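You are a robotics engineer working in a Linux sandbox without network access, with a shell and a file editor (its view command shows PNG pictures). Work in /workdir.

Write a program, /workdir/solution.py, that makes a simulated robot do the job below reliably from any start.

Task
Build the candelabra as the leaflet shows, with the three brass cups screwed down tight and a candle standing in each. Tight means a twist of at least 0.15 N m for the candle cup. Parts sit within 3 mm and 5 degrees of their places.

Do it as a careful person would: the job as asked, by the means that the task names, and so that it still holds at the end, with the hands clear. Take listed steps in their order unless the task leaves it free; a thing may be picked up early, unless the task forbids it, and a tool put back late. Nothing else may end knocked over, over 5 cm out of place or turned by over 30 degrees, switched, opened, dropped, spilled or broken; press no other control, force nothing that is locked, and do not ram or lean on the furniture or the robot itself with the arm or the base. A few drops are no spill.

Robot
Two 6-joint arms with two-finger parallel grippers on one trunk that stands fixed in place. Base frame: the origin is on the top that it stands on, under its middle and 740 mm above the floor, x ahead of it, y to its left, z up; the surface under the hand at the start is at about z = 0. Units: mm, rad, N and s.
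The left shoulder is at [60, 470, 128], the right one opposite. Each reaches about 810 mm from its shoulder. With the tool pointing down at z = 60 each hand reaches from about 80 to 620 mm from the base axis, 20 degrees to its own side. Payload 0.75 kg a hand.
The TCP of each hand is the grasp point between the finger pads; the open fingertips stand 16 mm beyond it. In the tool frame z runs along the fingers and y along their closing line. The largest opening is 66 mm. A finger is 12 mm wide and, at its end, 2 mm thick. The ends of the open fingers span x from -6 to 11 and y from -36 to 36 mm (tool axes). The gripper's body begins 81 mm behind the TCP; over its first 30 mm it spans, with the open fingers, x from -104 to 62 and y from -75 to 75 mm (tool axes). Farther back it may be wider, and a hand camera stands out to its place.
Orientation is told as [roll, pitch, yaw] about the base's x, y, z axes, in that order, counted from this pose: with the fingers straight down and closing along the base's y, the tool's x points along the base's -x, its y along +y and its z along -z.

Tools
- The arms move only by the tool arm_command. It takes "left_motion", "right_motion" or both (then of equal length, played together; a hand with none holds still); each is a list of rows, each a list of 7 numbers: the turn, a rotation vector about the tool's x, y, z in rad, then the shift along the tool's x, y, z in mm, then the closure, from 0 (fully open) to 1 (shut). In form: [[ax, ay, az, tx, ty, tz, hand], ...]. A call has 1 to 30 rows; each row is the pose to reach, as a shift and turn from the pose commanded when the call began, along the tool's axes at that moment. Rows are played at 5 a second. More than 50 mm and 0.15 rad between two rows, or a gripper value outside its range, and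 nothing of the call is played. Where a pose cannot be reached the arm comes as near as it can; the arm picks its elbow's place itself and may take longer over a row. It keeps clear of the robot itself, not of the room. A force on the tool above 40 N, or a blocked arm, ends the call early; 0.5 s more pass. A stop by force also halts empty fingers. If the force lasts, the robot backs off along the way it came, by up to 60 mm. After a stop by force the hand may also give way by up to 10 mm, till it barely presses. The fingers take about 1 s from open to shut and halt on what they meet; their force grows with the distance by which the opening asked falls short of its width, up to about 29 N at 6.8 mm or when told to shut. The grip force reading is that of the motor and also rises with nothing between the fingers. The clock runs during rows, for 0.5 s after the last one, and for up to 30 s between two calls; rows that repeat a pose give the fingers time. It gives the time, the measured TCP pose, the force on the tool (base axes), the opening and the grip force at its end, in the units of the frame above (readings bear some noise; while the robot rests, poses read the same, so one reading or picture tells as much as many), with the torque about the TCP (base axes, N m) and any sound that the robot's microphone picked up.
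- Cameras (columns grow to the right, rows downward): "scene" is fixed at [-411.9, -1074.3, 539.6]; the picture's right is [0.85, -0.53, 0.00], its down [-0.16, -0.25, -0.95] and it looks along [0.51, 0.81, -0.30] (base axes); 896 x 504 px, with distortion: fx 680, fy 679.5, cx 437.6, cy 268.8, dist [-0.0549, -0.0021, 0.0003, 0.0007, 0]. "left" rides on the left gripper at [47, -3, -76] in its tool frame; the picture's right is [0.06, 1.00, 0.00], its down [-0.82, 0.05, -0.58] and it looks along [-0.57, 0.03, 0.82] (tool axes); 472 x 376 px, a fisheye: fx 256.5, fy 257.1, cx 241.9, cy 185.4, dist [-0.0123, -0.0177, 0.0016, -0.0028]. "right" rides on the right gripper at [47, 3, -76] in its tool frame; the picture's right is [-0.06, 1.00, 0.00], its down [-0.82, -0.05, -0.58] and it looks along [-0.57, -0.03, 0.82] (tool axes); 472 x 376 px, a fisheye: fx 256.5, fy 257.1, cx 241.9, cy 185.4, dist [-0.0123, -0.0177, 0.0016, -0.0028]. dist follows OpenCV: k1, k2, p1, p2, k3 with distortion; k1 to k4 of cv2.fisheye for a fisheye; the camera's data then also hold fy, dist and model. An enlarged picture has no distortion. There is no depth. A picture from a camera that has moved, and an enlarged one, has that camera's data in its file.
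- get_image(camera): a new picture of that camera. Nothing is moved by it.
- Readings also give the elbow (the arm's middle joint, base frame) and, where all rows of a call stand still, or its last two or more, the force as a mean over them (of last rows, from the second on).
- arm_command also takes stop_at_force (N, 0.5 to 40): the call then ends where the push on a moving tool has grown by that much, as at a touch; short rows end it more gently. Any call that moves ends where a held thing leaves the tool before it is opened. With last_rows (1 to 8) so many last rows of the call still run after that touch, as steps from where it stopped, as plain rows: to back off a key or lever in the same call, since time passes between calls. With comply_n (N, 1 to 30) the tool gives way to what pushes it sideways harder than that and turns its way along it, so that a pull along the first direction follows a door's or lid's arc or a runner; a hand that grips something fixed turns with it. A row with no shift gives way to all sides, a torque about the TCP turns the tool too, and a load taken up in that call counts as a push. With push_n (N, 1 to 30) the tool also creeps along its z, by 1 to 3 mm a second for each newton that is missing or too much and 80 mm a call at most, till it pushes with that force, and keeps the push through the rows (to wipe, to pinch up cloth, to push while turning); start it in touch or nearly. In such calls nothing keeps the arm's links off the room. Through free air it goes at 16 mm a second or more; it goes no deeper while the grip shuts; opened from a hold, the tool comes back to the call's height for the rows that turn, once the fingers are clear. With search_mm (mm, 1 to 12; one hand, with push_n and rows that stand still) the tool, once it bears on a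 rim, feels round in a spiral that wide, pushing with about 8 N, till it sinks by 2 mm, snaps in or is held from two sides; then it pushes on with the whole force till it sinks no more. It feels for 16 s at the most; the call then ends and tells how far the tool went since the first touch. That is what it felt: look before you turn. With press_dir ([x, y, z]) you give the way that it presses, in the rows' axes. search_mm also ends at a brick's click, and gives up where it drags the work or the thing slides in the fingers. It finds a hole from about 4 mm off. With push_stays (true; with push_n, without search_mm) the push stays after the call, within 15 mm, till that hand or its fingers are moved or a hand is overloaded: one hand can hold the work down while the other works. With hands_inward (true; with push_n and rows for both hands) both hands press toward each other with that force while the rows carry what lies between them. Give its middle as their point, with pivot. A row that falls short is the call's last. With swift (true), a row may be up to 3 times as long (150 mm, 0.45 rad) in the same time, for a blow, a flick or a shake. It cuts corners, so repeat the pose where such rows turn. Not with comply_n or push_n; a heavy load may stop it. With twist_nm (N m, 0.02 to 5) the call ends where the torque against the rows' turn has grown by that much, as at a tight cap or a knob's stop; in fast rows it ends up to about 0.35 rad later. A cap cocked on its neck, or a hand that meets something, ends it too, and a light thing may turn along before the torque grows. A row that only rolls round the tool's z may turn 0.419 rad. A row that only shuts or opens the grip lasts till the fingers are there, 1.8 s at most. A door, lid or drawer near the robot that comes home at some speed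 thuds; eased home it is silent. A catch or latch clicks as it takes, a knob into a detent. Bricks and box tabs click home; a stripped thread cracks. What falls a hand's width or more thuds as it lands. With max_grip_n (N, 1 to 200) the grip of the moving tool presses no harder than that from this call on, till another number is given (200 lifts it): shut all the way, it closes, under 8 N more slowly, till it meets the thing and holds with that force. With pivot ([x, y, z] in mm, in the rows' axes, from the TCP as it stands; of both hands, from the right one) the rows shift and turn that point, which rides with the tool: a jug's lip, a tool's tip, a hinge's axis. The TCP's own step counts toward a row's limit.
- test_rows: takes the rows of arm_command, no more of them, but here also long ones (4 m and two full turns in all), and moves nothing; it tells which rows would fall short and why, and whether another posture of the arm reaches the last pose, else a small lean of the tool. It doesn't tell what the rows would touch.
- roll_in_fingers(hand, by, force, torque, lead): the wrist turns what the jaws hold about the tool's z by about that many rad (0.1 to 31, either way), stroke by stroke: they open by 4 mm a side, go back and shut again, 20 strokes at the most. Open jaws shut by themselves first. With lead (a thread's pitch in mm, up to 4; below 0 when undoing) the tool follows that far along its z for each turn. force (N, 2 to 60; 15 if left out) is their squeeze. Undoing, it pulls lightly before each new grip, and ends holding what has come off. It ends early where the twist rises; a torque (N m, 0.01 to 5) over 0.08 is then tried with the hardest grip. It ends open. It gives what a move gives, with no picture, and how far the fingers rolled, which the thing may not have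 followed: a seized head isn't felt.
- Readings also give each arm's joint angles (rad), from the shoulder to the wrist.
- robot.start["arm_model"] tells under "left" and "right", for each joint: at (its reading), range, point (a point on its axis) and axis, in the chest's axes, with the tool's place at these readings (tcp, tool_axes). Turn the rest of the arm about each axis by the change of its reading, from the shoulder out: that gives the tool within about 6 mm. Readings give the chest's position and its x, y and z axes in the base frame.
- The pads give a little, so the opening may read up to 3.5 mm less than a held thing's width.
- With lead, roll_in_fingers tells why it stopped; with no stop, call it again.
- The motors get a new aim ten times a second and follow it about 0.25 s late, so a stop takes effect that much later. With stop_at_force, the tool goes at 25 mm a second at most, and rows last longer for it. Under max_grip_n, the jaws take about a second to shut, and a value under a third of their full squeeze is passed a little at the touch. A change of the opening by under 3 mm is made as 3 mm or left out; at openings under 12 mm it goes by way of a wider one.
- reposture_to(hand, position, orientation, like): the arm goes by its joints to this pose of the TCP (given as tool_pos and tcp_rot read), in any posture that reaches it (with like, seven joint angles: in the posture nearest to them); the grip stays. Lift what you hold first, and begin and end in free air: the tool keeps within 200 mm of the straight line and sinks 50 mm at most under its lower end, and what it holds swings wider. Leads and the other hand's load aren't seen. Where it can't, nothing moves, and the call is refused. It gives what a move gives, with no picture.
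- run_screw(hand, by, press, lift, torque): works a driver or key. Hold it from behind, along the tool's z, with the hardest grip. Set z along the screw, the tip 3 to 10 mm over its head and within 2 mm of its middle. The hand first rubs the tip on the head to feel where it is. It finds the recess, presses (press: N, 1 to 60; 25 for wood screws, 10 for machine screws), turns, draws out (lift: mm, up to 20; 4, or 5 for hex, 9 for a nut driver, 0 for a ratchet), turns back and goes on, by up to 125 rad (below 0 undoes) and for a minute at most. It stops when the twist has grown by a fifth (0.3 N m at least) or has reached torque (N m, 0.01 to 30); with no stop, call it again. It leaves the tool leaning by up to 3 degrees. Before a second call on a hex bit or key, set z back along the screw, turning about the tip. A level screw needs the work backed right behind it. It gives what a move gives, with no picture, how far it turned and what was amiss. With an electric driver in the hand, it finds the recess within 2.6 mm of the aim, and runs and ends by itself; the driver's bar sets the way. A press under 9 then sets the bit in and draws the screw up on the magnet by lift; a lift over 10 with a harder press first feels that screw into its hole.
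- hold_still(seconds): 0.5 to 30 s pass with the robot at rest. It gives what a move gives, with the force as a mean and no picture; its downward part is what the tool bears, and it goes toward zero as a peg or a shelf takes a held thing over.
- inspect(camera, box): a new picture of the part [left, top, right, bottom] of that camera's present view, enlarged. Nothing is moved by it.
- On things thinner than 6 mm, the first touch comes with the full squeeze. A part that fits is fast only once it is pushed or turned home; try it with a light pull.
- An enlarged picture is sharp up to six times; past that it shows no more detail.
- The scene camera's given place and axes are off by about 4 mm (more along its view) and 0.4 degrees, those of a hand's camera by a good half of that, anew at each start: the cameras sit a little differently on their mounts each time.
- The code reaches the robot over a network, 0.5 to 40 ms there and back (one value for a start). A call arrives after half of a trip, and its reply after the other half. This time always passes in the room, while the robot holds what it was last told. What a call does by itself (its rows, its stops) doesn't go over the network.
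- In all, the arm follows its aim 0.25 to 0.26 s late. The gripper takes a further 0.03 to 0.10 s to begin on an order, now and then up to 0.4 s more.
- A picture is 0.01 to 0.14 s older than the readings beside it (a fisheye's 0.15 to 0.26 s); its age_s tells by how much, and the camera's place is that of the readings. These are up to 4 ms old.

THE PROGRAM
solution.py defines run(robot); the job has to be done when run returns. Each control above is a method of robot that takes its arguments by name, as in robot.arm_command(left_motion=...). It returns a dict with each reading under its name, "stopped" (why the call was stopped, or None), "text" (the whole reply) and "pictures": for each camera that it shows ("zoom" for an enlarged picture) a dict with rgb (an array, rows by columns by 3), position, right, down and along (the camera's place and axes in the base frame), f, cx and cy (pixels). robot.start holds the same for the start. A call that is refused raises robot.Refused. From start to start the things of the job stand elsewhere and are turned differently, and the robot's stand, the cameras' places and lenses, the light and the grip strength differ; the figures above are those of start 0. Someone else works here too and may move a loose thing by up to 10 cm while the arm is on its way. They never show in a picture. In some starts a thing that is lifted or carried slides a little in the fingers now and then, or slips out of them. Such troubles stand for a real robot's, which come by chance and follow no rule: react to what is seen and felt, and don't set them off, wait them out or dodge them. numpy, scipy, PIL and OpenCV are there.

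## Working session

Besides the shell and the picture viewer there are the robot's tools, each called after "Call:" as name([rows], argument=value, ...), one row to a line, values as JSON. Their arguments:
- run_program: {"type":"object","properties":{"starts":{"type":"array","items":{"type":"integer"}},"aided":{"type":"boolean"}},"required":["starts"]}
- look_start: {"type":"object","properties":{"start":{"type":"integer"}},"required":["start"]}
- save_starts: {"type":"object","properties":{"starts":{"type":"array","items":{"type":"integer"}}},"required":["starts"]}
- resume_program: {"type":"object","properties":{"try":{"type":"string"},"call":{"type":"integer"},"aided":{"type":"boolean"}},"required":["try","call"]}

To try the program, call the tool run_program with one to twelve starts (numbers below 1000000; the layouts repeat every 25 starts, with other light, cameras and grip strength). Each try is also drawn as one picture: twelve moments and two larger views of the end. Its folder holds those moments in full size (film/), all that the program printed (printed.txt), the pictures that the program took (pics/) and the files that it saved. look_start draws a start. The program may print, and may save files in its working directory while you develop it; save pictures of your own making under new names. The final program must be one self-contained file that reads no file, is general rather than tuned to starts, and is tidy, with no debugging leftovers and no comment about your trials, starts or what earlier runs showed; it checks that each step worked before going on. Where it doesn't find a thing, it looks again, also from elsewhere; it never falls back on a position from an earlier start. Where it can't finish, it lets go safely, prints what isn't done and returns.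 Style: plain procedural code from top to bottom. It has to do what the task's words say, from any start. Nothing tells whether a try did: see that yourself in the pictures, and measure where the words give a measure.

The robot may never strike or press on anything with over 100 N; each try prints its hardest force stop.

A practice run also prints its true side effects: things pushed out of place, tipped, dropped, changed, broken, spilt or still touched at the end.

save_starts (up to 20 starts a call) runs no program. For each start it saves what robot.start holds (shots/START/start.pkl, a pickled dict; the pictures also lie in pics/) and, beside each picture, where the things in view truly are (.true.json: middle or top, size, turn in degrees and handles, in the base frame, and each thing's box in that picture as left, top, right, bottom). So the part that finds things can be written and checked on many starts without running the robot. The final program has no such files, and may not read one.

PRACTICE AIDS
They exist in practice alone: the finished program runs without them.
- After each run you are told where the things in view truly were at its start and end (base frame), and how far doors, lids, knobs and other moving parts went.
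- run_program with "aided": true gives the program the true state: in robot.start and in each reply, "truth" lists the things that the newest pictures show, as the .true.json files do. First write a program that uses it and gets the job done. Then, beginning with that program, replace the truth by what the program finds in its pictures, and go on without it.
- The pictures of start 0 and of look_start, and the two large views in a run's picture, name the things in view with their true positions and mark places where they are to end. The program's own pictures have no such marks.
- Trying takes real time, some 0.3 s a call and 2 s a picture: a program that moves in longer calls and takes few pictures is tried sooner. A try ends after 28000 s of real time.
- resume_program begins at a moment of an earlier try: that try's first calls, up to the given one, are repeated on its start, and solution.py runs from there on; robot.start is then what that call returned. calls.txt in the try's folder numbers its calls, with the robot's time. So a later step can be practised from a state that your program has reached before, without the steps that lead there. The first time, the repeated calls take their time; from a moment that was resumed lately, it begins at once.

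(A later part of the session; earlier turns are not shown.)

```bash
cd /workdir; cat dev/p3.py
```

```text
# ---------------------------------------------------------------- seeing

def pixels(picture, points):
    return points[..., :2] / np.maximum(points[..., 2:], 1.0) * picture['f'] + [picture['cx'] - 0.25, picture['cy'] - 0.25]


def prepare(hand, picture):
    """Adds to a picture its colours, the robot's own dark parts and a copy in which a change of material outweighs a shadow."""
    rgb = cv2.GaussianBlur(picture['rgb'].astype(np.float32), (0, 0), 0.8) * hand['tint'].astype(np.float32)
    lit = rgb[::4, ::4, 1]
    rgb *= 115 / np.clip(np.percentile(lit[lit >= min(55, lit.max())], 50), 80, 160)
    red, green, blue = np.moveaxis(rgb + 4, 2, 0)
    cold = blue / green
    dark = (red < 80) & (cold > 0.7) & (cold < 1.15) & (blue < 1.1 * red)
    dark = cv2.morphologyEx(dark.astype(np.uint8), cv2.MORPH_OPEN, np.ones((9, 9), np.uint8))
    picture['clear'] = cv2.dilate(dark, np.ones((7, 7), np.uint8)) == 0
    gleam = np.minimum((green - 140) / 25, (0.9 - cold) / 0.05)
    picture['colours'] = np.clip(np.dstack([np.maximum((0.64 - cold) / 0.07, gleam), (cold - 0.75) / 0.1, (cold - 0.95) / 0.1]), 0, 1)
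    picture['plain'] = rgb @ np.array([[0.3, 0.5, 0.1], [-0.8, 0, 1.45], [-0.8, 1.1, 0]], np.float32).T
    picture['fields'] = {}
    return picture


def take_picture(hand, points):
    """An enlarged picture of some points (in the camera's frame), or None where they are out of view."""
    lens = hand['lens']
    aside = np.linalg.norm(points[:, :2], axis=1, keepdims=True)
    at = unit(points[:, :2]) * np.arctan2(aside, points[:, 2:]) * lens['f'] + [lens['cx'], lens['cy']]
    size = np.array(lens['rgb'].shape[1::-1])
    low, high = np.clip(at.min(0), 0, size), np.clip(at.max(0), 0, size)
    if (high - low).min() < 15:
        return None
    time.sleep(max(0.0, state.pop('unsettled', 0.0)))
    picture = state['robot'].inspect(camera=hand['side'], box=[*map(float, low), *map(float, high)])['pictures']['zoom']
    axes = camera_axes(picture) @ hand['mount'][1].T
    q = solve(hand['side'], picture['position'] - axes @ hand['mount'][0], axes, hand['joints'])
    if q is not None and np.abs(q - hand['joints']).max() < 0.05:
        note_joints(hand, q)
    return prepare(hand, picture)


def field(picture, blur):
    """Edge directions and colours of a picture, blurred, with a rim of zeros."""
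    fields = picture['fields']
    if not fields:
        gx, gy = (cv2.Sobel(picture['plain'], -1, dx, 1 - dx) / 8 for dx in (1, 0))
        twice = (gx * gx - gy * gy).sum(2) + 2j * (gx * gy).sum(2)
        strength = np.sqrt(np.abs(twice)) + 1e-6
        twice /= strength ** 2
        clear = np.clip((strength - 1.5) / 6, 0, 1)
        china = gx[..., 1] + 1j * gy[..., 1]
        china *= np.clip((np.abs(china) - 5) / 10, 0, 1) / (np.abs(china) + 1e-6)
        waves = [clear * twice, clear * twice ** 2, china]
        layers = np.dstack([part(wave) for wave in waves for part in (np.real, np.imag)] + [picture['colours']])
        fields[0] = np.pad(layers * picture['clear'][..., None], ((1, 1), (1, 1), (0, 0))).astype(np.float32)
    if blur not in fields:
        fields[blur] = cv2.GaussianBlur(fields[0], (0, 0), blur)
        fields[blur][..., :6] *= max(1.0, blur / 1.5) ** 0.7
        fields[blur][[0, -1]] = fields[blur][:, [0, -1]] = 0
    return fields[blur]


def sample(picture, thing, place, axes, others=()):
    """The visible samples of a thing at a pose in the camera's frame: points, normals in the picture and kinds."""
    own = [(shape, place + axes @ offset, axes @ turned) for shape, offset, turned in PARTS[thing['kind']]]
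    half = np.array(picture['clear'].shape[::-1]) / 2
    rows = []
    for shape, origin, turned in own:
        found = outline(shape, -turned.T @ origin, max(0.5, 5 * np.linalg.norm(origin + turned @ shape['middle']) / picture['f']))
        found[:, :9] = (found[:, :9].reshape(-1, 3) @ turned.T).reshape(-1, 9)
        found[:, :3] += origin
        rows.append(found)
    rows = np.vstack(rows)
    rows = rows[((rows[:, :3] - place) @ axes[:, 2] > thing['sunk']) & (rows[:, 2] > 15)
                & (np.abs(pixels(picture, rows[:, :3]) - half) < 1.4 * half).all(1)]
    for shape, origin, turned in own:
        rows = rows[~hidden(shape, (rows[:, :3] - origin) @ turned, -turned.T @ origin)]
    for shape, origin, turned in others:
        behind = np.where((rows[:, 9:] == 2) & (shape['rows'][:, 4] == 2).any(), 3, 1)
        rows = rows[~hidden(shape, (rows[:, :3] * behind - origin) @ turned, -turned.T @ origin)]
    at = pixels(picture, rows[:, :3])
    normal = unit(pixels(picture, rows[:, :3] + 0.01 * unit(rows[:, 3:6])) - at)[:, ::-1] * [-1, 1]
    outward = pixels(picture, rows[:, :3] + 0.01 * rows[:, 6:9]) - at
    return rows[:, :3], normal * np.where((outward * normal).sum(1) < 0, -1, 1)[:, None], rows[:, 9].astype(int)


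def in_view(picture, at, margin=4):
    inside = ((at >= margin) & (at < np.array(picture['clear'].shape[::-1]) - margin - 1)).all(-1)
    index = np.where(inside[..., None], at + 0.5, 0).astype(int)
    return inside & picture['clear'][index[..., 1], index[..., 0]], index


def search(picture, samples, cov, finest, count, budget, apart=0):
    """The best shifts of some samples within three sigmas of cov (so far apart across the view), and their scores."""
    points, normal, kind = samples
    edges, colours = np.flatnonzero(kind > 0), np.flatnonzero(kind < 0)
    chosen = np.r_[edges[::len(edges) // 130 + 1], colours[::len(colours) // 30 + 1]]
    points, kind, wave = points[chosen], kind[chosen], normal[chosen] @ [1, 1j]
    waves = [0.7 * wave ** 2 * (kind == 1), 0.3 * wave ** 4 * (kind == 1), -wave * (kind == 2)]
    weights = np.c_[np.array([part(w) for w in waves for part in (np.real, np.imag)]).T / max(1, (kind > 0).sum()),
                    0.4 * (kind[:, None] == [-1, -2, -3]) / max(1, (kind < 0).sum())].astype(np.float32)
    middle = points.mean(0)
    scale = picture['f'] / middle[2]
    ray = unit(middle)
    extent = np.linalg.norm(np.cross(points - middle, ray), axis=1).mean()
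    stretch = np.eye(3) + np.outer(ray, ray) * (np.linalg.norm(middle) / max(extent, 3.0) - 1)
    squeeze = np.linalg.inv(stretch)
    spreads, directions = np.linalg.eigh(squeeze @ cov @ squeeze.T)
    ranges, basis = 3 * np.sqrt(np.maximum(spreads, 1e-6)), stretch @ directions
    step = max(finest, 1.5 / scale)
    while np.prod(2 * np.round(ranges / step) + 1) > budget:
        step *= 1.15

    def scores(shifts):
        layers = field(picture, 2 ** max(0, round(2 * np.log2(0.6 * step * scale)) / 2))
        index = np.clip(pixels(picture, points + (shifts @ basis.T)[..., None, :]) + 1.5, 0, np.array(layers.shape[1::-1]) - 1).astype(int)
        return np.einsum('...pk,pk->...', layers[index[..., 1], index[..., 0]], weights)

    grid = np.stack(np.meshgrid(*[np.arange(-n, n + 1) for n in np.round(ranges / step)]), -1).reshape(-1, 3) * step
    value, best = scores(grid), []
    while len(best) < 3 * count and value.max() > -9:
        best.append(grid[value.argmax()])
        away = grid - best[-1]
        value[(np.abs(away).max(1) < 1.5 * step) | (np.linalg.norm(np.cross(away @ basis.T, ray), axis=1) < apart)] = -9
    best, around = np.array(best), np.stack(np.meshgrid(*[[-1, 0, 1]] * 3), -1).reshape(-1, 3)
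    while step > 1.4 * max(finest, 1.2 / scale):
        step /= 1.6
        tries = np.clip(best[:, None] + around * step, -1.3 * ranges, 1.3 * ranges)
        best = tries[np.arange(len(best)), scores(tries).argmax(1)]
    value, found = scores(best), []
    for k in np.argsort(-value):
        if all(np.abs(best[k] - best[j]).max() > step for j in found):
            found.append(k)
    return best[found[:count]] @ basis.T, value[found[:count]]


def find_edges(picture, at, normal, kind, reach):
    """For each sample, how far along its normal the likeliest edge lies and how clear that edge is."""
    offsets = np.arange(-np.ceil(reach) - 2, np.ceil(reach) + 3)
    tangent = normal[:, ::-1] * [-1, 1]
    strips = [cv2.remap(picture['plain'], ((at + side * tangent)[:, None] + normal[:, None] * offsets[:, None]).astype(np.float32),
                        None, cv2.INTER_LINEAR, borderMode=cv2.BORDER_REPLICATE) for side in (-1.5, 0, 1.5)]
    mean = sum(strips) / 3
    across, along = (mean[:, :-2] - mean[:, 2:]) / 2, (strips[2] - strips[0])[:, 2:-2] / 3
    china = (kind == 2)[:, None]
    slope = np.where(china, np.maximum(across[..., 1] - 2, 0), np.linalg.norm(across, axis=2))
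    askew = np.where(china, np.abs(along[..., 1]) / 2, np.linalg.norm(along, axis=2))
    middle = slope[:, 1:-1]
    peak = (middle >= slope[:, :-2]) & (middle > slope[:, 2:])
    offset = offsets[2:-2] + peak * 0.5 * (slope[:, :-2] - slope[:, 2:]) / np.minimum(slope[:, :-2] - 2 * middle + slope[:, 2:], -1e-6)
    clear = peak * np.clip((middle - 1) / 4, 0, 1) * np.clip(1.3 - 2 * askew / np.maximum(middle, 1e-3), 0, 1)
    best = (clear * (1 + 0.15 * np.log1p(middle)) * np.exp(-0.5 * (offset / (0.6 * reach)) ** 2)).argmax(1)
    each = np.arange(len(at))
    return offset[each, best], clear[each, best]


def fit(picture, samples, centre, move, prior, reaches):
    """Refines the shift and turn (about centre) that lays samples on the picture's edges."""
    points, normal, kind = samples
    tolerance = max(1.0, 0.22 * picture['f'] / max(centre[2], 40))
    for reach in reaches:
        moved = (points - centre) @ turn(move[3:]).T + centre + move[:3]
        at = pixels(picture, moved)
        seen, index = in_view(picture, at)
        use = seen & (kind > 0)
        if use.sum() < 25:
            return None
        q, n = moved[use], normal[use]
        offset, clear = find_edges(picture, at[use], n, kind[use], reach * tolerance)
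        slopes = picture['f'] / q[:, 2:] * np.c_[n, -(n * q[:, :2]).sum(1) / q[:, 2]]
        slopes = np.c_[slopes, np.cross(q - centre - move[:3], slopes)]
        step, sigma = np.zeros(6), 0.25 * reach * tolerance
        for _ in range(4):
            weight = clear / (1 + ((offset - slopes @ step) / sigma) ** 2) ** 2 / sigma ** 2 * min(0.15, 25 / use.sum())
            information, pull = slopes.T @ (slopes * weight[:, None]), slopes.T @ (weight * offset)
            step = np.linalg.solve(information + prior, pull - prior @ move)
        move = np.r_[move[:3] + step[:3], turn_of(turn(step[3:]) @ turn(move[3:]))]
    hits = np.exp(-((offset - slopes @ step) / (1.1 * tolerance)) ** 4) * np.clip(clear * 4, 0, 1)
    tinted = seen & (kind < 0)
    colour = (picture['colours'][index[tinted, 1], index[tinted, 0], -kind[tinted] - 1].sum() + 2) / (tinted.sum() + 3)
    quality = hits.sum() / (use.sum() + 8) * min(1.0, 0.25 + colour * 1.4)
    return dict(move=move, information=information, pull=pull - information @ step, quality=quality,
                share=use.sum() / (kind > 0).sum(), surprise=move @ prior @ move, hits=hits, at=at[use])


def solids(frame, which):
    """The turned shapes of some things, as seen from a frame."""
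    origin, view = pose_of(frame)
    found = []
    for thing in which:
        place, axes = pose_of(thing)
        found += [(shape, view.T @ (place + axes @ offset - origin), view.T @ axes @ turned) for shape, offset, turned in PARTS[thing['kind']]]
    return found


def middle_of(thing):
    return PARTS[thing['kind']][0][0]['middle']


def first_guesses(picture, samples, centre, cov, extent):
    """Likely shifts and turns of some samples about centre, and how rough they are in mm."""
    spreads, turns = np.linalg.eigh(cov[3:, 3:])
    along = cov[:, 3:] @ turns[:, -1] / spreads[-1]
    count = min(6, int(np.sqrt(spreads[-1]) * extent))
    step = 2.5 * np.sqrt(spreads[-1]) / (count + 0.5)
    rest = cov - np.outer(along, along) * (spreads[-1] - (step / 2) ** 2) * (count > 0)
    wobble = 0.4 * extent * np.sqrt(np.linalg.eigvalsh(rest[3:, 3:])[-2:].mean())
    guesses = []
    for k in range(-count, count + 1):
        move = along * k * step
        turned = (samples[0] - centre) @ turn(move[3:]).T + centre + move[:3]
        shifts, scores = search(picture, (turned, *samples[1:]), rest[:3, :3] + 0.5 * np.eye(3), wobble, 2 if count else 4, 2500 if count else 5000)
        guesses += [(score - 0.02 * (k / (count + 0.5)) ** 2, move + rest[:, :3] @ np.linalg.solve(rest[:3, :3], shift))
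                    for shift, score in zip(shifts, scores)]
    return [move for _, move in sorted(guesses, key=lambda guess: -guess[0])[:4 + count // 2]], wobble


def match(hand, picture, thing, point):
    """The best fit of a thing in a picture of one of its points, near where it is believed to be."""
    centre, axes, slopes = relative(thing, hand['camera'], point)
    if thing['kind'] != 'arm':
        slopes[3:] -= np.outer(axes[:, 2], axes[:, 2] @ slopes[3:])
    cov = slopes @ state['cov'] @ slopes.T + np.diag([0.3] * 3 + [0.003] * 3) ** 2
    others = solids(hand['camera'], [other for other in things if other is not thing])
    samples = sample(picture, thing, centre - axes @ point, axes, others if np.trace(cov[:3, :3]) < 15 ** 2 else ())
    if (samples[2] > 0).sum() < 25:
        return None
    extent = np.sqrt(((samples[0] - centre) ** 2).sum(1).mean())
    moves, wobble = first_guesses(picture, samples, centre, cov, extent)
    prior, wide = np.linalg.inv(cov * 2), np.clip(3 * wobble * picture['f'] / max(centre[2], 40), 4, 14)

    def best_of(fits):
        return max(filter(None, fits), key=lambda f: f['quality'] * min(1, 0.6 + f['share']) - 0.003 * f['surprise'], default=None)

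    def resample(move):
        turned = turn(move[3:]) @ axes
        points, normal, kind = sample(picture, thing, centre + move[:3] - turned @ point, turned, others)
        return (points - centre - move[:3]) @ turn(move[3:]) + centre, normal, kind

    best = best_of([fit(picture, resample(move) if np.linalg.norm(move * [1, 1, 1, 80, 80, 80]) > 5 else samples, centre, move, prior,
                        (wide, 0.7 * wide, 4, 3, 2)) for move in moves])
    if best is None:
        return None
    samples = resample(best['move'])
    depth = np.r_[unit(centre), 0, 0, 0] * 1.5 * centre[2] * np.linalg.norm(centre) / picture['f'] / extent
    best = best_of([fit(picture, samples, centre, best['move'] + k * depth, prior, (3, 2.5, 2, 2)) for k in (0, -1, 1, -2, 2)])
    if best is not None:
        best.update(point=point, place=centre + best['move'][:3], axes=turn(best['move'][3:]) @ axes)
    return best


def accept(hand, thing, found):
    """Takes a fit into the filter, with an allowance for the errors that all its edges share."""
    values, vectors = np.linalg.eigh(found['information'])
    values = np.maximum(values, 1e-9)
    weights = np.sqrt(values)[:, None] * vectors.T
    ray, far = unit(found['place']), np.linalg.norm(found['place'])
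    bias, radius = 0.05 + 0.0004 * far, PARTS[thing['kind']][0][0]['rows'][:, 0].max()
    shared = np.diag([bias] * 3 + [0.002] * 3) ** 2
    shared[:3, :3] += np.outer(ray, ray) * (far * max(0.004, bias / radius)) ** 2
    whiten = np.linalg.inv(np.linalg.cholesky(np.eye(6) + weights @ shared @ weights.T))
    learn(thing, hand['camera'], found['point'], found['place'], found['axes'], whiten @ weights,
          whiten @ (vectors.T @ found['pull'] / np.sqrt(values)))


def picture_of(hand, thing, point, reach):
    centre, axes, slopes = relative(thing, hand['camera'], point)
    margin = 5 + 3 * np.sqrt(np.linalg.eigvalsh((slopes @ state['cov'] @ slopes.T)[:3, :3]))[1]
    corners = np.r_[np.eye(3), -np.eye(3)]
    points = [origin + turned[:, 2] * z + corners * (r + margin) for shape, origin, turned in solids(hand['camera'], [thing])
              for r, *ends in shape['slabs'] for z in ends]
    return take_picture(hand, centre + corners * (reach + margin) if reach else np.vstack(points)) if centre[2] > 20 else None


def see(hand, thing, point=None, reach=0, learning=True):
    """Looks at a thing, or at what lies within reach of one of its points; gives how well it fits there, or 0."""
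    point = middle_of(thing) if point is None else point
    picture = picture_of(hand, thing, point, reach)
    found = picture and match(hand, picture, thing, point)
    good = bool(found) and found['quality'] > 0.47 and found['surprise'] < 25
    trace('see', hand, thing, picture, found, good)  #DEV
    if good and learning:
        accept(hand, thing, found)
    return found['quality'] if good else 0
```

```bash
cd /workdir; cat dev/p4.py
```

```text
# ---------------------------------------------------------------- room to move

def disc(origin, axis, radius, low, high):
    return [*origin, *axis, radius, low, high, 0, 0, 0, 0, 0]


def block(origin, axes, length, width, low, high):
    """A box, in the same form as a disc."""
    return [*origin, *axes[:, 2], 0, low, high, *axes[:, 0], length / 2, width / 2]


def rod_between(start, end, radius):
    return disc(start, unit(end - start), radius, -radius / 2, np.linalg.norm(end - start) + radius / 2)


def discs_of(frame, which):
    return [disc(origin, axes[:, 2], *slab) for shape, origin, axes in solids(frame, which) for slab in shape['slabs']]


def hand_balls(gap):
    """Balls (x, y, z, radius) that fill the gripper, in the tool's frame."""
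    balls = [(54, 0, -86, 14), (0, 0, -125, 36), (0, 0, -165, 36), (0, 0, -200, 36)]
    balls += [(x, y, z, 24) for x, z in ((-55, -128), (-90, -120)) for y in (-14, 14)]
    balls += [(x, y, -92, 15) for x in (-16, 14) for y in range(-62, 63, 31)]
    for sign in (1, -1):
        for z in (15, 11, 6, 0, -7, -15, -25, -37, -52):
            radius, wide = 1 + (15 - z) * 0.19, 6 + (15 - z) * 0.33
            balls += [(x * (wide - radius), sign * (gap / 2 + radius), z, radius) for x in (-1, 0, 1)]
    return np.array(balls, float)


# The robot's own guard keeps the gripper's rails and camera this far from the arm's base.
GUARDED = np.array([(x, y, -92, 49) for x in (-16, 14) for y in (-62, 62)] + [(54, 0, -86, 22)], float)


def carried(hand):
    return [thing for thing in things if thing['on'] is hand]


def balls_of(shapes):
    """Balls that cover some turned shapes."""
    balls = []
    for shape, origin, axes in shapes:
        for radius, low, high in shape['slabs']:
            size = min(radius, 5.0)
            for z in np.arange(low + min(size, (high - low) / 2), high, 12):
                for angle in np.arange(0, 6.2, np.pi / 4 if radius > 5 else 7):
                    balls.append((*origin + axes @ [(radius - size) * np.cos(angle), (radius - size) * np.sin(angle), z], size))
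    return np.array(balls).reshape(-1, 4)


def laden_balls(hand):
    return np.r_[hand_balls(hand['gap']), balls_of(solids(hand, carried(hand)))]


def base_discs(hand):
    return [disc(SHOULDERS[hand['side']], UP, 80, -128, -35), disc(SHOULDERS[hand['side']], UP, 55, -40, 40)]


def fixtures():
    """The trunk, and what was noted relative to some marks."""
    return [disc(np.zeros(3), UP, 55, 0, 500)] + [[*pose_of(mark)[0] + row[:3], *row[3:]] for mark, row in state['fixtures']]


def surroundings(hand, skip=()):
    """Everything that a hand must keep off, as discs; the table comes first."""
    discs = [disc(np.zeros(3), UP, 2000, -50, 0), *fixtures()]
    discs += discs_of(None, [thing for thing in things if thing['on'] is not hand and not any(thing is s for s in skip)])
    for other in hands.values():
        place, axes, points, _ = chain(other['side'], other['joints'])
        discs += base_discs(other)
        if other is not hand:
            discs += [rod_between(points[0], points[2], 55), rod_between(points[2], points[3], 40),
                      disc(place, axes[:, 2], 62, -78, 16), disc(place, axes[:, 2], 80, -235, -78),
                      disc(place - 75 * axes[:, 0], axes[:, 2], 45, -152, -98)]
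    return np.array(discs)


def outside(a, b):
    """The distance from a corner, given the distances from its two sides; below 0 within it."""
    return np.sqrt(np.maximum(a, 0) ** 2 + np.maximum(b, 0) ** 2) + np.minimum(np.maximum(a, b), 0)


def gaps(balls, discs):
    """The room between each ball and the nearest disc."""
    centres, origins = balls[:, :3], discs[:, :3]
    height, along = (centres @ way.T - (origins * way).sum(1) for way in (discs[:, 3:6], discs[:, 9:12]))
    square = (centres ** 2).sum(1)[:, None] - 2 * centres @ origins.T + (origins ** 2).sum(1)
    across = np.sqrt(np.maximum(square - height ** 2 - along ** 2, 0))
    aside = outside(np.abs(along) - discs[:, 12], across - discs[:, 13]) - discs[:, 6]
    return outside(aside, np.maximum(discs[:, 7] - height, height - discs[:, 8])).min(1) - balls[:, 3]


def clearance(hand, q, balls, discs):
    """The room left round a hand (with these balls) and its forearm, at joint readings q."""
    place, axes, points, _ = chain(hand['side'], true_joints(hand, q))
    placed = np.c_[balls[:, :3] @ axes.T + place + hand['error'][12:], balls[:, 3]]
    forearm = np.c_[np.linspace(points[2], points[3], 7), np.full(7, 34)]
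    read_place, read_axes = chain(hand['side'], q)[:2]
    guarded = np.c_[GUARDED[:, :3] @ read_axes.T + read_place, GUARDED[:, 3]]
    return min(gaps(np.r_[placed, forearm], discs).min(), gaps(placed, np.array([rod_between(points[0], points[2], 45)])).min(),
               gaps(guarded, np.array(base_discs(hand))).min())


def joints_for(hand, place, axes, near=None):
    """The joint readings at which the tool truly has this pose, or None."""
    error = true_joints(hand, 0)
    q = solve(hand['side'], place - hand['error'][12:], axes, np.array([0, 0, 0, 0, 1.5, 0]) if near is None else near + error)
    return None if q is None or (q - error < LOWEST).any() or (q - error > HIGHEST).any() else q - error


def strain(q):
    """How awkward a posture is: stretched out, folded up, or with a straight or wound-up wrist."""
    if q is None:
        return np.inf
    return ((max(0, 1.0 - q[2]) * 3) ** 2 + (max(0, q[2] - 2.4) * 4) ** 2 + (max(0, 0.7 - q[4]) * 3) ** 2
            + (max(0, q[4] - 1.9) * 4) ** 2 + (q[3] / 1.2) ** 2 + (max(0, abs(q[5]) - 2) * 1.5) ** 2)


# ---------------------------------------------------------------- moving

DEAD_BAND = np.array([1.2, 1.5, 2, 1.5, 1.5, 4]) * 1e-3
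STICKING = np.array([0, 0, 2, 6, 6, 6]) * 1e-3


class Stuck(Exception):
    """A step can't be finished as planned."""


def take_reply(reply):
    for side, hand in hands.items():
        q = read_joints(reply, side)
        finer = solve(side, *read_pose(reply, side), q)
        note_joints(hand, q if finer is None or np.abs(finer - q).max() > 0.004 else finer)
        hand.update(reply=reply, gap=reply[side + '_finger_gap'])
    state['unsettled'] = 0.45


def reset_aim(hand):
    hand['aim'] = read_pose(hand['reply'], hand['side'])


def send(hand, poses, **options):
    """Plays commanded poses, and tells whether all were played."""
    for first in range(0, len(poses), 20):
        place, axes = hand['aim']
        part = poses[first:first + 20]
        rows = [[*map(float, turn_of(axes.T @ a)), *map(float, axes.T @ (p - place)), float(hand['closure'])] for p, a in part]
        reply = state['robot'].arm_command(**{hand['side'] + '_motion': rows}, **options)
        take_reply(reply)
        hand['aim'] = part[-1]
        trace('sent', hand, reply)  #DEV
        played = not reply['stopped'] and reply['text'].startswith('t:')
        if not played:
            reset_aim(hand)
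        for thing in carried(hand):
            if hand['gap'] < 0.5 * GRIPS[thing['kind']][0] or 'left the tool' in str(reply['stopped']):
                lose(thing)
                raise Stuck('the %s slipped out of the fingers' % thing['kind'])
        if not played:
            return False
    return True


def lag(side, q):
    """By how much each joint's command has to lead it for the arm's weight, and by how much more or less for friction."""
    _, axes, points, joint_axes = chain(side, q)
    levers = (np.cross(points[3] + axes @ [-20, 0, 100] - points, -UP) * joint_axes).sum(1)
    return -levers * [0, 4.4e-5, 3.6e-5, 7e-5, 3e-5, 0], np.array([2.2, 0.03 * max(levers[1], 200), 5, 2.5, 2.5, 2.5]) * 1e-3


def follow(hand, path, pace, touching=False, **options):
    """Moves through joint readings at pace mm a row, leading each joint by its lag."""
    side, before = hand['side'], hand['joints']
    start = solve(side, *hand['aim'], before)
    commands, last, way = [before if start is None else start], before, np.zeros(6)
    for q in path:
        moves = np.abs(q - last) > DEAD_BAND
        way, last = np.where(moves, np.sign(q - last), way), np.where(moves, q, last)
        sag, friction = lag(side, last)
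        commands.append(last + sag + friction * way)
    fine = np.vstack([np.linspace(a, b, 1 + int(np.abs(b - a).max() / 0.03), endpoint=False) for a, b in zip(commands, commands[1:])] + commands[-1:])
    poses = [chain(side, q)[:2] for q in fine]
    way_along = np.cumsum([0] + [max(np.linalg.norm(b[0] - a[0]), 330 * np.linalg.norm(turn_of(a[1].T @ b[1])), 1e-6) for a, b in zip(poses, poses[1:])])
    stops = [0.0]
    while stops[-1] < way_along[-1]:
        stops.append(stops[-1] + min(pace, 6 + stops[-1], max(min(pace, 4), 0.55 * (way_along[-1] - stops[-1]))))
    done = send(hand, [chain(side, [np.interp(s, way_along, column) for column in fine.T])[:2] for s in stops[1:]], **options)
    if done and not touching:
        lead = commands[-1] - hand['joints']
        slid = np.abs(hand['joints'] - before) > 0.004
        stuck = friction + STICKING
        expected = np.where(slid & (way != 0), 0.4 * lead + 0.6 * (sag + friction * way), np.clip(lead, sag - stuck, sag + stuck))
        hand['aim'] = chain(side, hand['joints'] + expected)[:2]
    trace('follow', hand, path[-1], commands[-1], way, touching)  #DEV
    return done


def slopes_at(hand, point):
    """How a point that rides on the tool moves with each joint."""
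    points, axes = chain(hand['side'], true_joints(hand, hand['joints']))[2:]
    return np.cross(axes, point - hand['error'][12:] - points).T


def nudge(hand, point, shift, counted, joints, **options):
    """Shifts such a point along the counted axes with only some joints; their friction holds the others."""
    q = hand['joints'].copy()
    q[joints] += np.linalg.lstsq(slopes_at(hand, point)[np.ix_(counted, joints)], shift[counted], rcond=None)[0]
    return follow(hand, [q], 4, **options)


def straight(hand, start, end, near):
    """Joint readings along a straight line between two tool poses, or None."""
    swing = turn_of(end[1] @ start[1].T)
    count = 1 + int(max(np.linalg.norm(end[0] - start[0]) / 8, np.linalg.norm(swing) / 0.05))
    path = [near]
    for part in np.arange(1, count + 1) / count:
        path.append(joints_for(hand, start[0] + (end[0] - start[0]) * part, turn(swing * part) @ start[1], path[-1]))
        if path[-1] is None or np.abs(path[-1] - path[-2]).max() > 0.5:
            return None
    return path[1:]


def glide(hand, place, axes, pace=15, **options):
    path = straight(hand, pose_of(hand), (place, axes), hand['joints'])
    if path is None:
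        raise Stuck('a pose is out of reach')
    return follow(hand, path, pace, **options)


def shift_by(hand, shift, pace=20):
    """Shifts the tool in a straight line, as far as the arm reaches."""
    place, axes = pose_of(hand)
    for part in (1, 0.75, 0.5, 0.25):
        path = straight(hand, (place, axes), (place + shift * part, axes), hand['joints'])
        if path is not None and path[-1][2] > min(0.4, hand['joints'][2]):
            return follow(hand, path, pace)
    return False


def way_to(hand, goal):
    """A way to joint readings that keeps clear of everything, or None."""
    balls, discs, start = laden_balls(hand), surroundings(hand), hand['joints']
    ends = [(chain(hand['side'], q)[0], clearance(hand, q, balls, discs)) for q in (start, goal)]

    def length(a, b):
        return np.linalg.norm((b - a) * [500, 450, 350, 200, 200, 100])

    def free(a, b, margin):
        for part in sorted(np.linspace(0, 1, 3 + int(length(a, b) / 18))[1:], key=lambda p: abs(p - 0.5)):
            q = a + (b - a) * part
            place = chain(hand['side'], q)[0]
            if clearance(hand, q, balls, discs) < min(margin, *[room - 2 + margin / 230 * np.linalg.norm(place - end) for end, room in ends]):
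                return False
        return True

    def exits(q):
        """Postures straight above, and straight behind, a posture."""
        place, axes = chain(hand['side'], true_joints(hand, q))[:2]
        shifts = [UP * height for height in (40, 90, 150, 220)] + [-axes[:, 2] * back for back in (40, 90)]
        return [q] + [found for shift in shifts if (found := joints_for(hand, place + hand['error'][12:] + shift, axes, q)) is not None]

    random, firsts, lasts = np.random.default_rng(0), exits(start), exits(goal)
    ways = [[]] + [[a, b] for a in firsts for b in lasts]
    for _ in range(200):
        middle = start + (goal - start) * random.random() + random.normal(size=6) * [0.2, 0.35, 0.3, 0.2, 0.3, 0.2] - [0, 0.2, 0, 0, 0, 0]
        ways.append([random.choice(firsts), np.clip(middle, LOWEST, HIGHEST), random.choice(lasts)])
    ways.sort(key=lambda way: sum(map(length, [start] + way, way + [goal])))
    for margin in (28, 14):
        for way in ways:
            if all(free(a, b, margin) for a, b in zip([start] + way, way + [goal])):
                trace('note', 'way', margin, len(way), [round(room) for _, room in ends])  #DEV
                return way + [goal]
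    return None


def travel(hand, goals):
    """Goes to the first of some joint readings to which there is a free way, and tells whether there was one."""
    way = next((way for goal in goals if goal is not None and (way := way_to(hand, goal))), None)
    if way and not follow(hand, way, 30 if carried(hand) else 40) and hand['reply']['stopped']:
        raise Stuck('the way was blocked')
    return way is not None


def go_to(hand, goal):
    if not travel(hand, [goal]):
        raise Stuck('there is no free way')


def set_fingers(hand, gap, **options):
    hand['closure'] = float(np.clip(1 - gap / 66, 0, 1))
    send(hand, [hand['aim']] * 3, **options)


def leaning(heading, tilt, roll=0.0):
    """Tool axes that point down, leaned by tilt toward a heading."""
    return about_z(heading) @ about_y(-tilt) @ DOWN @ about_z(roll)


def go_and_view(hand, point, distance, floor=0, wish=(0.0, 0.0, 0.0)):
    """Brings the hand's camera to where it sees a point, with the tool above a floor and near a wished heading, tilt and roll."""
    balls, discs = laden_balls(hand), surroundings(hand)
    sight = hand['camera']['axes'] @ [0, -0.34, 0.94]
    outward = np.arctan2(*(point - SHOULDERS[hand['side']])[1::-1])
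    options = []
    for aside in np.arange(-1.8, 1.9, 0.3):
        for tilt in np.arange(-0.45, 1.25, 0.15):
            for far in (1, 1.25, 1.5):
                axes = leaning(outward + aside, tilt, wish[2])
                place = point - axes @ (sight * distance * far + hand['camera']['place'])
                q = joints_for(hand, place, axes)
                if q is not None and place[2] > floor:
                    options.append((strain(q) + 1.5 * (aside - wish[0]) ** 2 + 3 * (tilt - wish[1]) ** 2 + 4 * (far - 1), q))
    best = (q for _, q in sorted(options, key=lambda option: option[0])[:150] if clearance(hand, q, balls, discs) > 30)
    return travel(hand, islice(best, 4))


def park(hand):
    side = np.sign(SHOULDERS[hand['side']][1])
    go_to(hand, joints_for(hand, np.array([270, 400 * side, 330]), leaning(-0.3 * side, 0.2)))


def other_hand(hand):
    return hands['right' if hand['side'] == 'left' else 'left']
```

```bash
cd /workdir; cat dev/p5.py
```

```text
# ---------------------------------------------------------------- finding things

# How high a kind's underside lies while it waits, and by how many quarter turns it may be tipped over after a fall.
RESTS = {'foot': 0, 'stem': 12, 'collar': 12, 'arm': 40, 'pan': 12, 'cup': 12, 'candle': 8}
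TIPPED = {'stem': (0, 1, 2), 'collar': (0, 1), 'arm': (1,), 'pan': (0, 2), 'cup': (0, 1, 2), 'candle': (0, 1)}
QUARTER = np.pi / 2


def point_of(frame, point):
    place, axes = pose_of(frame)
    return place + axes @ point


def quarters(thing):
    return round(np.arccos(np.clip(pose_of(thing)[1][2, 2], -1, 1)) / QUARTER)


def tipped(kind, heading, angle):
    """The axes of a thing whose top is tipped toward a heading; the brass arm lies flat."""
    return about_z(heading) @ about_y(angle) @ about_z(QUARTER * (kind == 'arm'))


def resting_poses(thing):
    """The usual ways in which a thing may rest: its axes and the height of its origin."""
    kind = thing['kind']
    poses = [(about_z(yaw), RESTS[kind]) for yaw in np.arange(14) * np.pi / 14] if kind == 'arm' else []
    if not thing['astray']:
        return poses or [(thing['axes'] if kind == 'foot' else np.eye(3), RESTS[kind])]
    for count in TIPPED[kind]:
        headings = np.arange(0, 6.2, np.pi / (14 if kind in ('arm', 'candle') else 6)) if count == 1 else [0]
        poses += [(axes, 6 - underside(kind, axes)) for axes in (tipped(kind, heading, count * QUARTER) for heading in headings)]
    return poses


def strangers(thing):
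    return [other for other in things if not part_of(other, thing)]


def overlaps(thing):
    """Whether a thing's believed place is taken by another thing."""
    middle, others = point_of(thing, middle_of(thing)), strangers(thing)
    if any(other['kind'] == thing['kind'] and np.linalg.norm(point_of(other, middle_of(other)) - middle) < 32 for other in others):
        return True
    return bool(others) and gaps(np.array([[*middle, 6]]), np.array(discs_of(None, others)))[0] < 0


def covered(hand, picture, thing):
    """Whether known things would hide much of a thing from the camera."""
    place, axes, _ = relative(thing, hand['camera'])
    alone, behind = (len(sample(picture, thing, place, axes, others)[0]) for others in ((), solids(hand['camera'], strangers(thing))))
    return behind < 0.6 * alone


def candidates(hand, picture, thing, around):
    """Where in a picture a thing may rest, within 150 mm of a point: (score, place, axes), best first."""
    origin, view = pose_of(hand['camera'])
    spread = view.T @ np.diag([24, 24, 4]) ** 2 @ view
    poses, found = resting_poses(thing), []
    for axes, height in poses:
        for offset in [(0, 0)] + [115 * about_z(k * np.pi / 3)[:2, 0] for k in range(6)]:
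            place = np.array([*np.add(around, offset) - (axes @ middle_of(thing))[:2], height])
            samples = sample(picture, thing, view.T @ (place - origin), view.T @ axes)
            if len(samples[0]) > 25:
                finest, count, budget = (3, 2, 2500) if thing['kind'] == 'arm' else (2, 3, 5000) if len(poses) > 2 or thing['kind'] == 'foot' else (1, 5, 9000)
                shifts, scores = search(picture, samples, spread, finest, count, budget, 12)
                found += [(score, place + view @ shift, axes) for shift, score in zip(shifts, scores)]
    return sorted(found, key=lambda option: -option[0])


def suppose(hand, thing, place, axes):
    """Takes a thing to be roughly where the hand's camera has just shown it."""
    settle(thing, None, place, axes, [1e-3] * 3 + [0.003, 0.003, 1e-3])
    tied = np.eye(len(state['cov']))
    tied[thing['at'].start + np.array([0, 1, 2, 5])] = np.linalg.solve(lever(place, np.eye(3)), slopes_of(hand['camera']))[[0, 1, 2, 5]]
    state['cov'] = tied @ state['cov'] @ tied.T
    loosen(thing, [3, 3, 8, 0, 0, 0], pose_of(hand['camera'])[1])
    tilt = 0.08 * thing['astray']
    loosen(thing, [0, 0, 0, tilt, tilt, 0.12 if thing['kind'] == 'arm' else tilt], about=place + axes @ middle_of(thing))


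def rests_well(thing):
    """Tells whether a thing that was just seen stands as high as it should, and takes that height in."""
    place, height, sigma = thing['place'], RESTS[thing['kind']], 0.3 if thing['kind'] == 'foot' else 4
    if abs(place[2] - height) > 6 + sigma + 3 * np.sqrt(state['cov'][thing['at'], thing['at']][2, 2]):
        return False
    learn(thing, None, np.zeros(3), np.array([*place[:2], height]), thing['axes'], np.eye(1, 6, 2) / sigma)
    return True


def spot(hand, picture, thing, options):
    """Checks likely poses of a standing thing in enlarged pictures, and keeps the first that holds."""
    checked = []
    while options and options[0][0] > 0.3 and len(checked) < 6:
        score, place, axes = options.pop(0)
        if any(np.linalg.norm(place - other) < 12 and np.trace(axes.T @ turned) > 2.8 for other, turned in checked):
            continue
        suppose(hand, thing, place, axes)
        if not overlaps(thing) and not covered(hand, picture, thing):
            trace('note', f'try {thing["kind"]} {score:.2f} at {place.round()} {axes[:, 2]}')  #DEV
            checked.append((place, axes))
            if see(hand, thing) and not overlaps(thing) and not covered(hand, picture, thing) and rests_well(thing):
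                return True
    return False


def blank_known(hand, picture):
    """Blanks out the things in a picture whose places are known."""
    clear = picture['clear'].astype(np.uint8)
    circle = np.array([about_z(angle)[:, 0] for angle in np.arange(0, 6.2, np.pi / 8)])
    for shape, origin, axes in solids(hand['camera'], things):
        for radius, *ends in shape['slabs']:
            rim = origin + np.vstack([circle * (radius + 2) + UP * height for height in ends]) @ axes.T
            if rim[:, 2].min() > 20:
                cv2.fillConvexPoly(clear, cv2.convexHull(np.int32(pixels(picture, rim))), 0)
    picture.update(clear=clear > 0, fields={})


def any_poses(hand, picture, thing, middle):
    """The likeliest poses, of all there are, of a thing that lies about at a middle point."""
    kind, point, (origin, view) = thing['kind'], middle_of(thing), pose_of(hand['camera'])

    def scored(middle, axes, spread, finest):
        samples = sample(picture, thing, view.T @ (middle - axes @ point - origin), view.T @ axes)
        if len(samples[0]) < 25:
            return -1, middle, axes
        shifts, scores = search(picture, samples, view.T @ np.diag(spread) ** 2 @ view, finest, 1, 700)
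        return scores[0], middle + view @ shifts[0], axes

    def resting(axes):
        return origin + (middle - origin) * (8 + (axes @ point)[2] - underside(kind, axes) - origin[2]) / (middle - origin)[2]

    def best_of(options, count):
        kept = []
        for option in sorted(options, key=lambda option: -option[0]):
            if all(option[2][:, 2] @ other[2][:, 2] < 0.96 or kind == 'arm' and abs(option[2][:, 0] @ other[2][:, 0]) < 0.98 for other in kept):
                kept.append(option)
        return kept[:count]

    if kind == 'arm':
        every = [tipped(kind, heading, angle) for angle in (0.2, 0.6, 1.0, 1.3, 1.6, 2.0) for heading in np.arange(0, 6.2, np.pi / 14)]
    else:
        every = [tipped(kind, heading, angle) for angle in np.linspace(0, np.pi, 11)
                 for heading in np.linspace(0, 2 * np.pi, 1 + int(20 * np.sin(angle)), endpoint=False)]
    size = max(shape['radius'] + np.linalg.norm(offset) for shape, offset, _ in PARTS[kind])
    options = [scored(resting(axes), axes, [5 + size / 10, 5 + size / 10, 4], size / 20) for axes in every]
    ways = [np.zeros(3)] + [sign * way for way in np.eye(3)[:3 if kind == 'arm' else 2] for sign in (1, -1)]
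    for step, count in ((0.16, 8), (0.11, 6), (0.06, 5)):
        options = [max((scored(middle, axes @ turn(step * way), [3, 3, 4], step * size / 5) for way in ways), key=lambda option: option[0])
                   for _, middle, axes in best_of(options, count)]
    options = best_of(options, 4)
    options += [(score, middle, axes @ about_y(np.pi)) for score, middle, axes in options[:2] if kind in ('stem', 'candle', 'pan')]
    return [(middle - axes @ point, axes) for _, middle, axes in options]


def examine(hand, thing, middle):
    """Looks closely, and from two sides, for a thing that may lie in any way about at a middle point."""
    if not go_and_view(hand, middle, 260, 160, (0.4, 0, 0)):
        return False
    centre = (middle - pose_of(hand['camera'])[0]) @ pose_of(hand['camera'])[1]
    picture = take_picture(hand, centre + np.r_[np.eye(3), -np.eye(3)] * {'arm': 135, 'candle': 110, 'stem': 70}.get(thing['kind'], 50))
    if picture is None:
        return False
    trace('close', hand, picture, thing, middle)  #DEV
    blank_known(hand, picture)
    fits = [(0, None)]
    for place, axes in any_poses(hand, picture, thing, middle):
        pose = (place + axes @ UP * 14, axes @ about_y(np.pi)) if thing['kind'] == 'collar' and axes[2, 2] < 0 else (place, axes)
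        suppose(hand, thing, *pose)
        found = match(hand, picture, thing, middle_of(thing))
        trace('see', hand, thing, picture, found, False)  #DEV
        if found and found['share'] > 0.5:
            origin, view = pose_of(hand['camera'])
            fits.append((found['quality'], (origin + view @ (found['place'] - found['axes'] @ found['point']), view @ found['axes'])))
    quality, pose = max(fits, key=lambda fit: fit[0])
    if quality < 0.4:
        return False
    suppose(hand, thing, *pose)
    if not see(hand, thing) or overlaps(thing) or not -15 < thing['place'][2] + underside(thing['kind'], thing['axes']) < 50:
        return False
    middle = point_of(thing, middle_of(thing))
    return any(go_and_view(hand, middle, 260, 160, wish) and see(hand, thing) for wish in ((-0.5, 0.3, 0), (0, 0.5, 0)))


def spot_fallen(hand, thing, options):
    """Examines the likeliest places of a thing that has fallen."""
    middles, obstacles = [], np.array(fixtures())
    for score, place, axes in options:
        middle = place + axes @ middle_of(thing)
        if score > 0.35 and len(middles) < 2 and all(np.linalg.norm((middle - other)[:2]) > 40 for other in middles) \
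                and gaps(np.array([[*middle[:2], 45, 0]]), obstacles)[0] > -12:
            trace('note', f'examine {thing["kind"]} {score:.2f} at {middle.round()} {axes[:, 2]}')  #DEV
            middles.append(middle)
            if examine(hand, thing, middle):
                return True
    return False


def wide_picture(hand, station):
    origin, view = pose_of(hand['camera'])
    ring = [np.array([*station, 30]) + about_z(angle)[:, 0] * 210 for angle in np.arange(0, 6.2, np.pi / 4)]
    return take_picture(hand, (np.array(ring) - origin) @ view)


def near(point, reach):
    return [thing for thing in things if thing['on'] is None and np.linalg.norm((pose_of(thing)[0] - point)[:2]) < reach]


def survey(hand, wanted, stations):
    """Looks from one station after another, and from either side in turn, until all wanted things are found."""
    side = np.sign(SHOULDERS[hand['side']][1])
    for number, station in enumerate(stations):
        if all(map(known, wanted)):
            return
        if not go_and_view(hand, np.array([*station, 0.0]), 370, 290, (0.5 * side * (-1) ** number, -0.2, 0)):
            continue
        picture, options = wide_picture(hand, station), {}
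        trace('wide', hand, picture, station)  #DEV
        for thing in wanted:
            if picture and not known(thing):
                thing['sunk'] = 30 if thing['kind'] == 'candle' and not thing['astray'] else -99
                if thing['astray']:
                    blank_known(hand, picture)
                if thing['kind'] not in options:
                    options[thing['kind']] = candidates(hand, picture, thing, station)
                likely = options[thing['kind']]
                if spot_fallen(hand, thing, likely) if thing['astray'] else spot(hand, picture, thing, likely):
                    things.append(thing)
    for thing in wanted:
        if not known(thing):
            raise Stuck('the %s was not found' % thing['kind'])


def around(point):
    """Stations from which to search round a point, the near ones first."""
    offsets = [(0, 0), (0, 0), (0, 130), (0, -130), (130, 0), (-130, 0), (130, 220), (130, -220), (-100, 220), (-100, -220), (0, 0)]
    return [np.add(point[:2], offset) for offset in offsets]


def find_again(hand, thing):
    """Searches round the place where a thing was last believed to be."""
    (place, axes), middle = pose_of(thing), point_of(thing, middle_of(thing))
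    go_and_view(hand, middle * [1, 1, 0], 370, 290, (0, -0.2, 0))
    forget(thing)
    try:
        survey(hand, [thing], around(middle)[:None if thing['astray'] or thing['kind'] == 'foot' else 2])
    except Stuck:
        settle(thing, None, place, axes, [30, 30, 5, 0.01, 0.01, 0.1])
        lose(thing)
        raise


def calibrate(hand, point, floor, wishes):
    """Looks at the things round a point from several postures, which shows how the arm differs from its readings."""
    for wish in wishes:
        if go_and_view(hand, point, 250, floor, wish):
            for thing in near(point, 140):
                see(hand, thing)


def note_board(thing, along, size, ahead, pegs):
    """Adds the board on which a thing waits, and its pegs (forward, sideways, radius, height), to the obstacles."""
    mark, axes = new_thing(thing['kind']), about_z(np.arctan(-along[0] / along[1]))
    settle(mark, thing, np.zeros(3), np.eye(3), [1e-3] * 6)
    hand_over(mark, None)
    table = -UP * RESTS[thing['kind']]
    rows = [block(table + axes[:, 0] * ahead, axes, size[0] + 3, size[1] + 3, -50, size[2])]
    rows += [disc(table + axes @ [x, y, 0], UP, radius + 2.5, 0, top) for x, y, radius, top in pegs]
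    state['fixtures'] += [(mark, row) for row in rows]


def note_boards(arm, cups, candles):
    """Notes the two trays, whose pegs hardly show against the wood, and the candles' holder."""
    cups, candles = (sorted(group, key=lambda thing: thing['place'][1]) for group in (cups, candles))
    note_board(cups[1], cups[2]['place'] - cups[0]['place'], (160, 250, 12), -43, [(x, y, 3.5, 23) for x in (0, -84) for y in (-85, 0, 85)])
    note_board(arm, arm['axes'][:, 0], (150, 230, 12), -38, [(0, 0, 9, 40), (0, 0, 3.5, 58), (-75, 60, 3.5, 26), (-75, -50, 3.5, 23)])
    note_board(candles[1], candles[2]['place'] - candles[0]['place'], (46, 186, 30), 0, [])


def note_leaflet(hand, cups):
    """Keeps the hands off the leaflet, which leans back behind the cups; where its lower edge doesn't show, right behind them."""
    nearest = max(cup['place'][0] for cup in cups) + 45
    station, edge = (nearest + 90, 370), []
    picture = go_and_view(hand, np.array([*station, 0]), 370, 290, (0, -0.1, 0)) and wide_picture(hand, station)
    trace('wide', hand, picture, station)  #DEV
    origin, view = pose_of(hand['camera'])
    for y in range(260, 481, 20) if picture else ():
        line = np.linspace([nearest, y, 0], [nearest + 260, y, 0], 131)
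        seen, index = in_view(picture, pixels(picture, (line - origin) @ view))
        paper = np.convolve(seen & (picture['colours'][index[:, 1], index[:, 0], 1] > 0.5), np.ones(3), 'same') == 3
        first = np.argmax(paper | ~seen)
        if paper[first]:
            edge.append(line[first])
    x, y = np.transpose(edge)[:2] if len(edge) > 4 else (np.full(2, nearest + 10), np.arange(2))
    slope = np.clip(theilslopes(x, y)[0], -0.4, 0.4)
    front, face = np.array([min(x + slope * (410 - y)) - 10, 410, 0]), about_z(-np.arctan(slope)) @ about_y(0.33)
    trace('note', 'leaflet', len(edge), front, -90 - np.degrees(np.arctan(slope)), [t for t in DEV['truth'] or () if t['name'] == 'leaflet'])  #DEV
    state['fixtures'].append((None, block(front + 40 * face[:, 0], face, 80, 570 * np.hypot(1, slope), -30, 285)))
```

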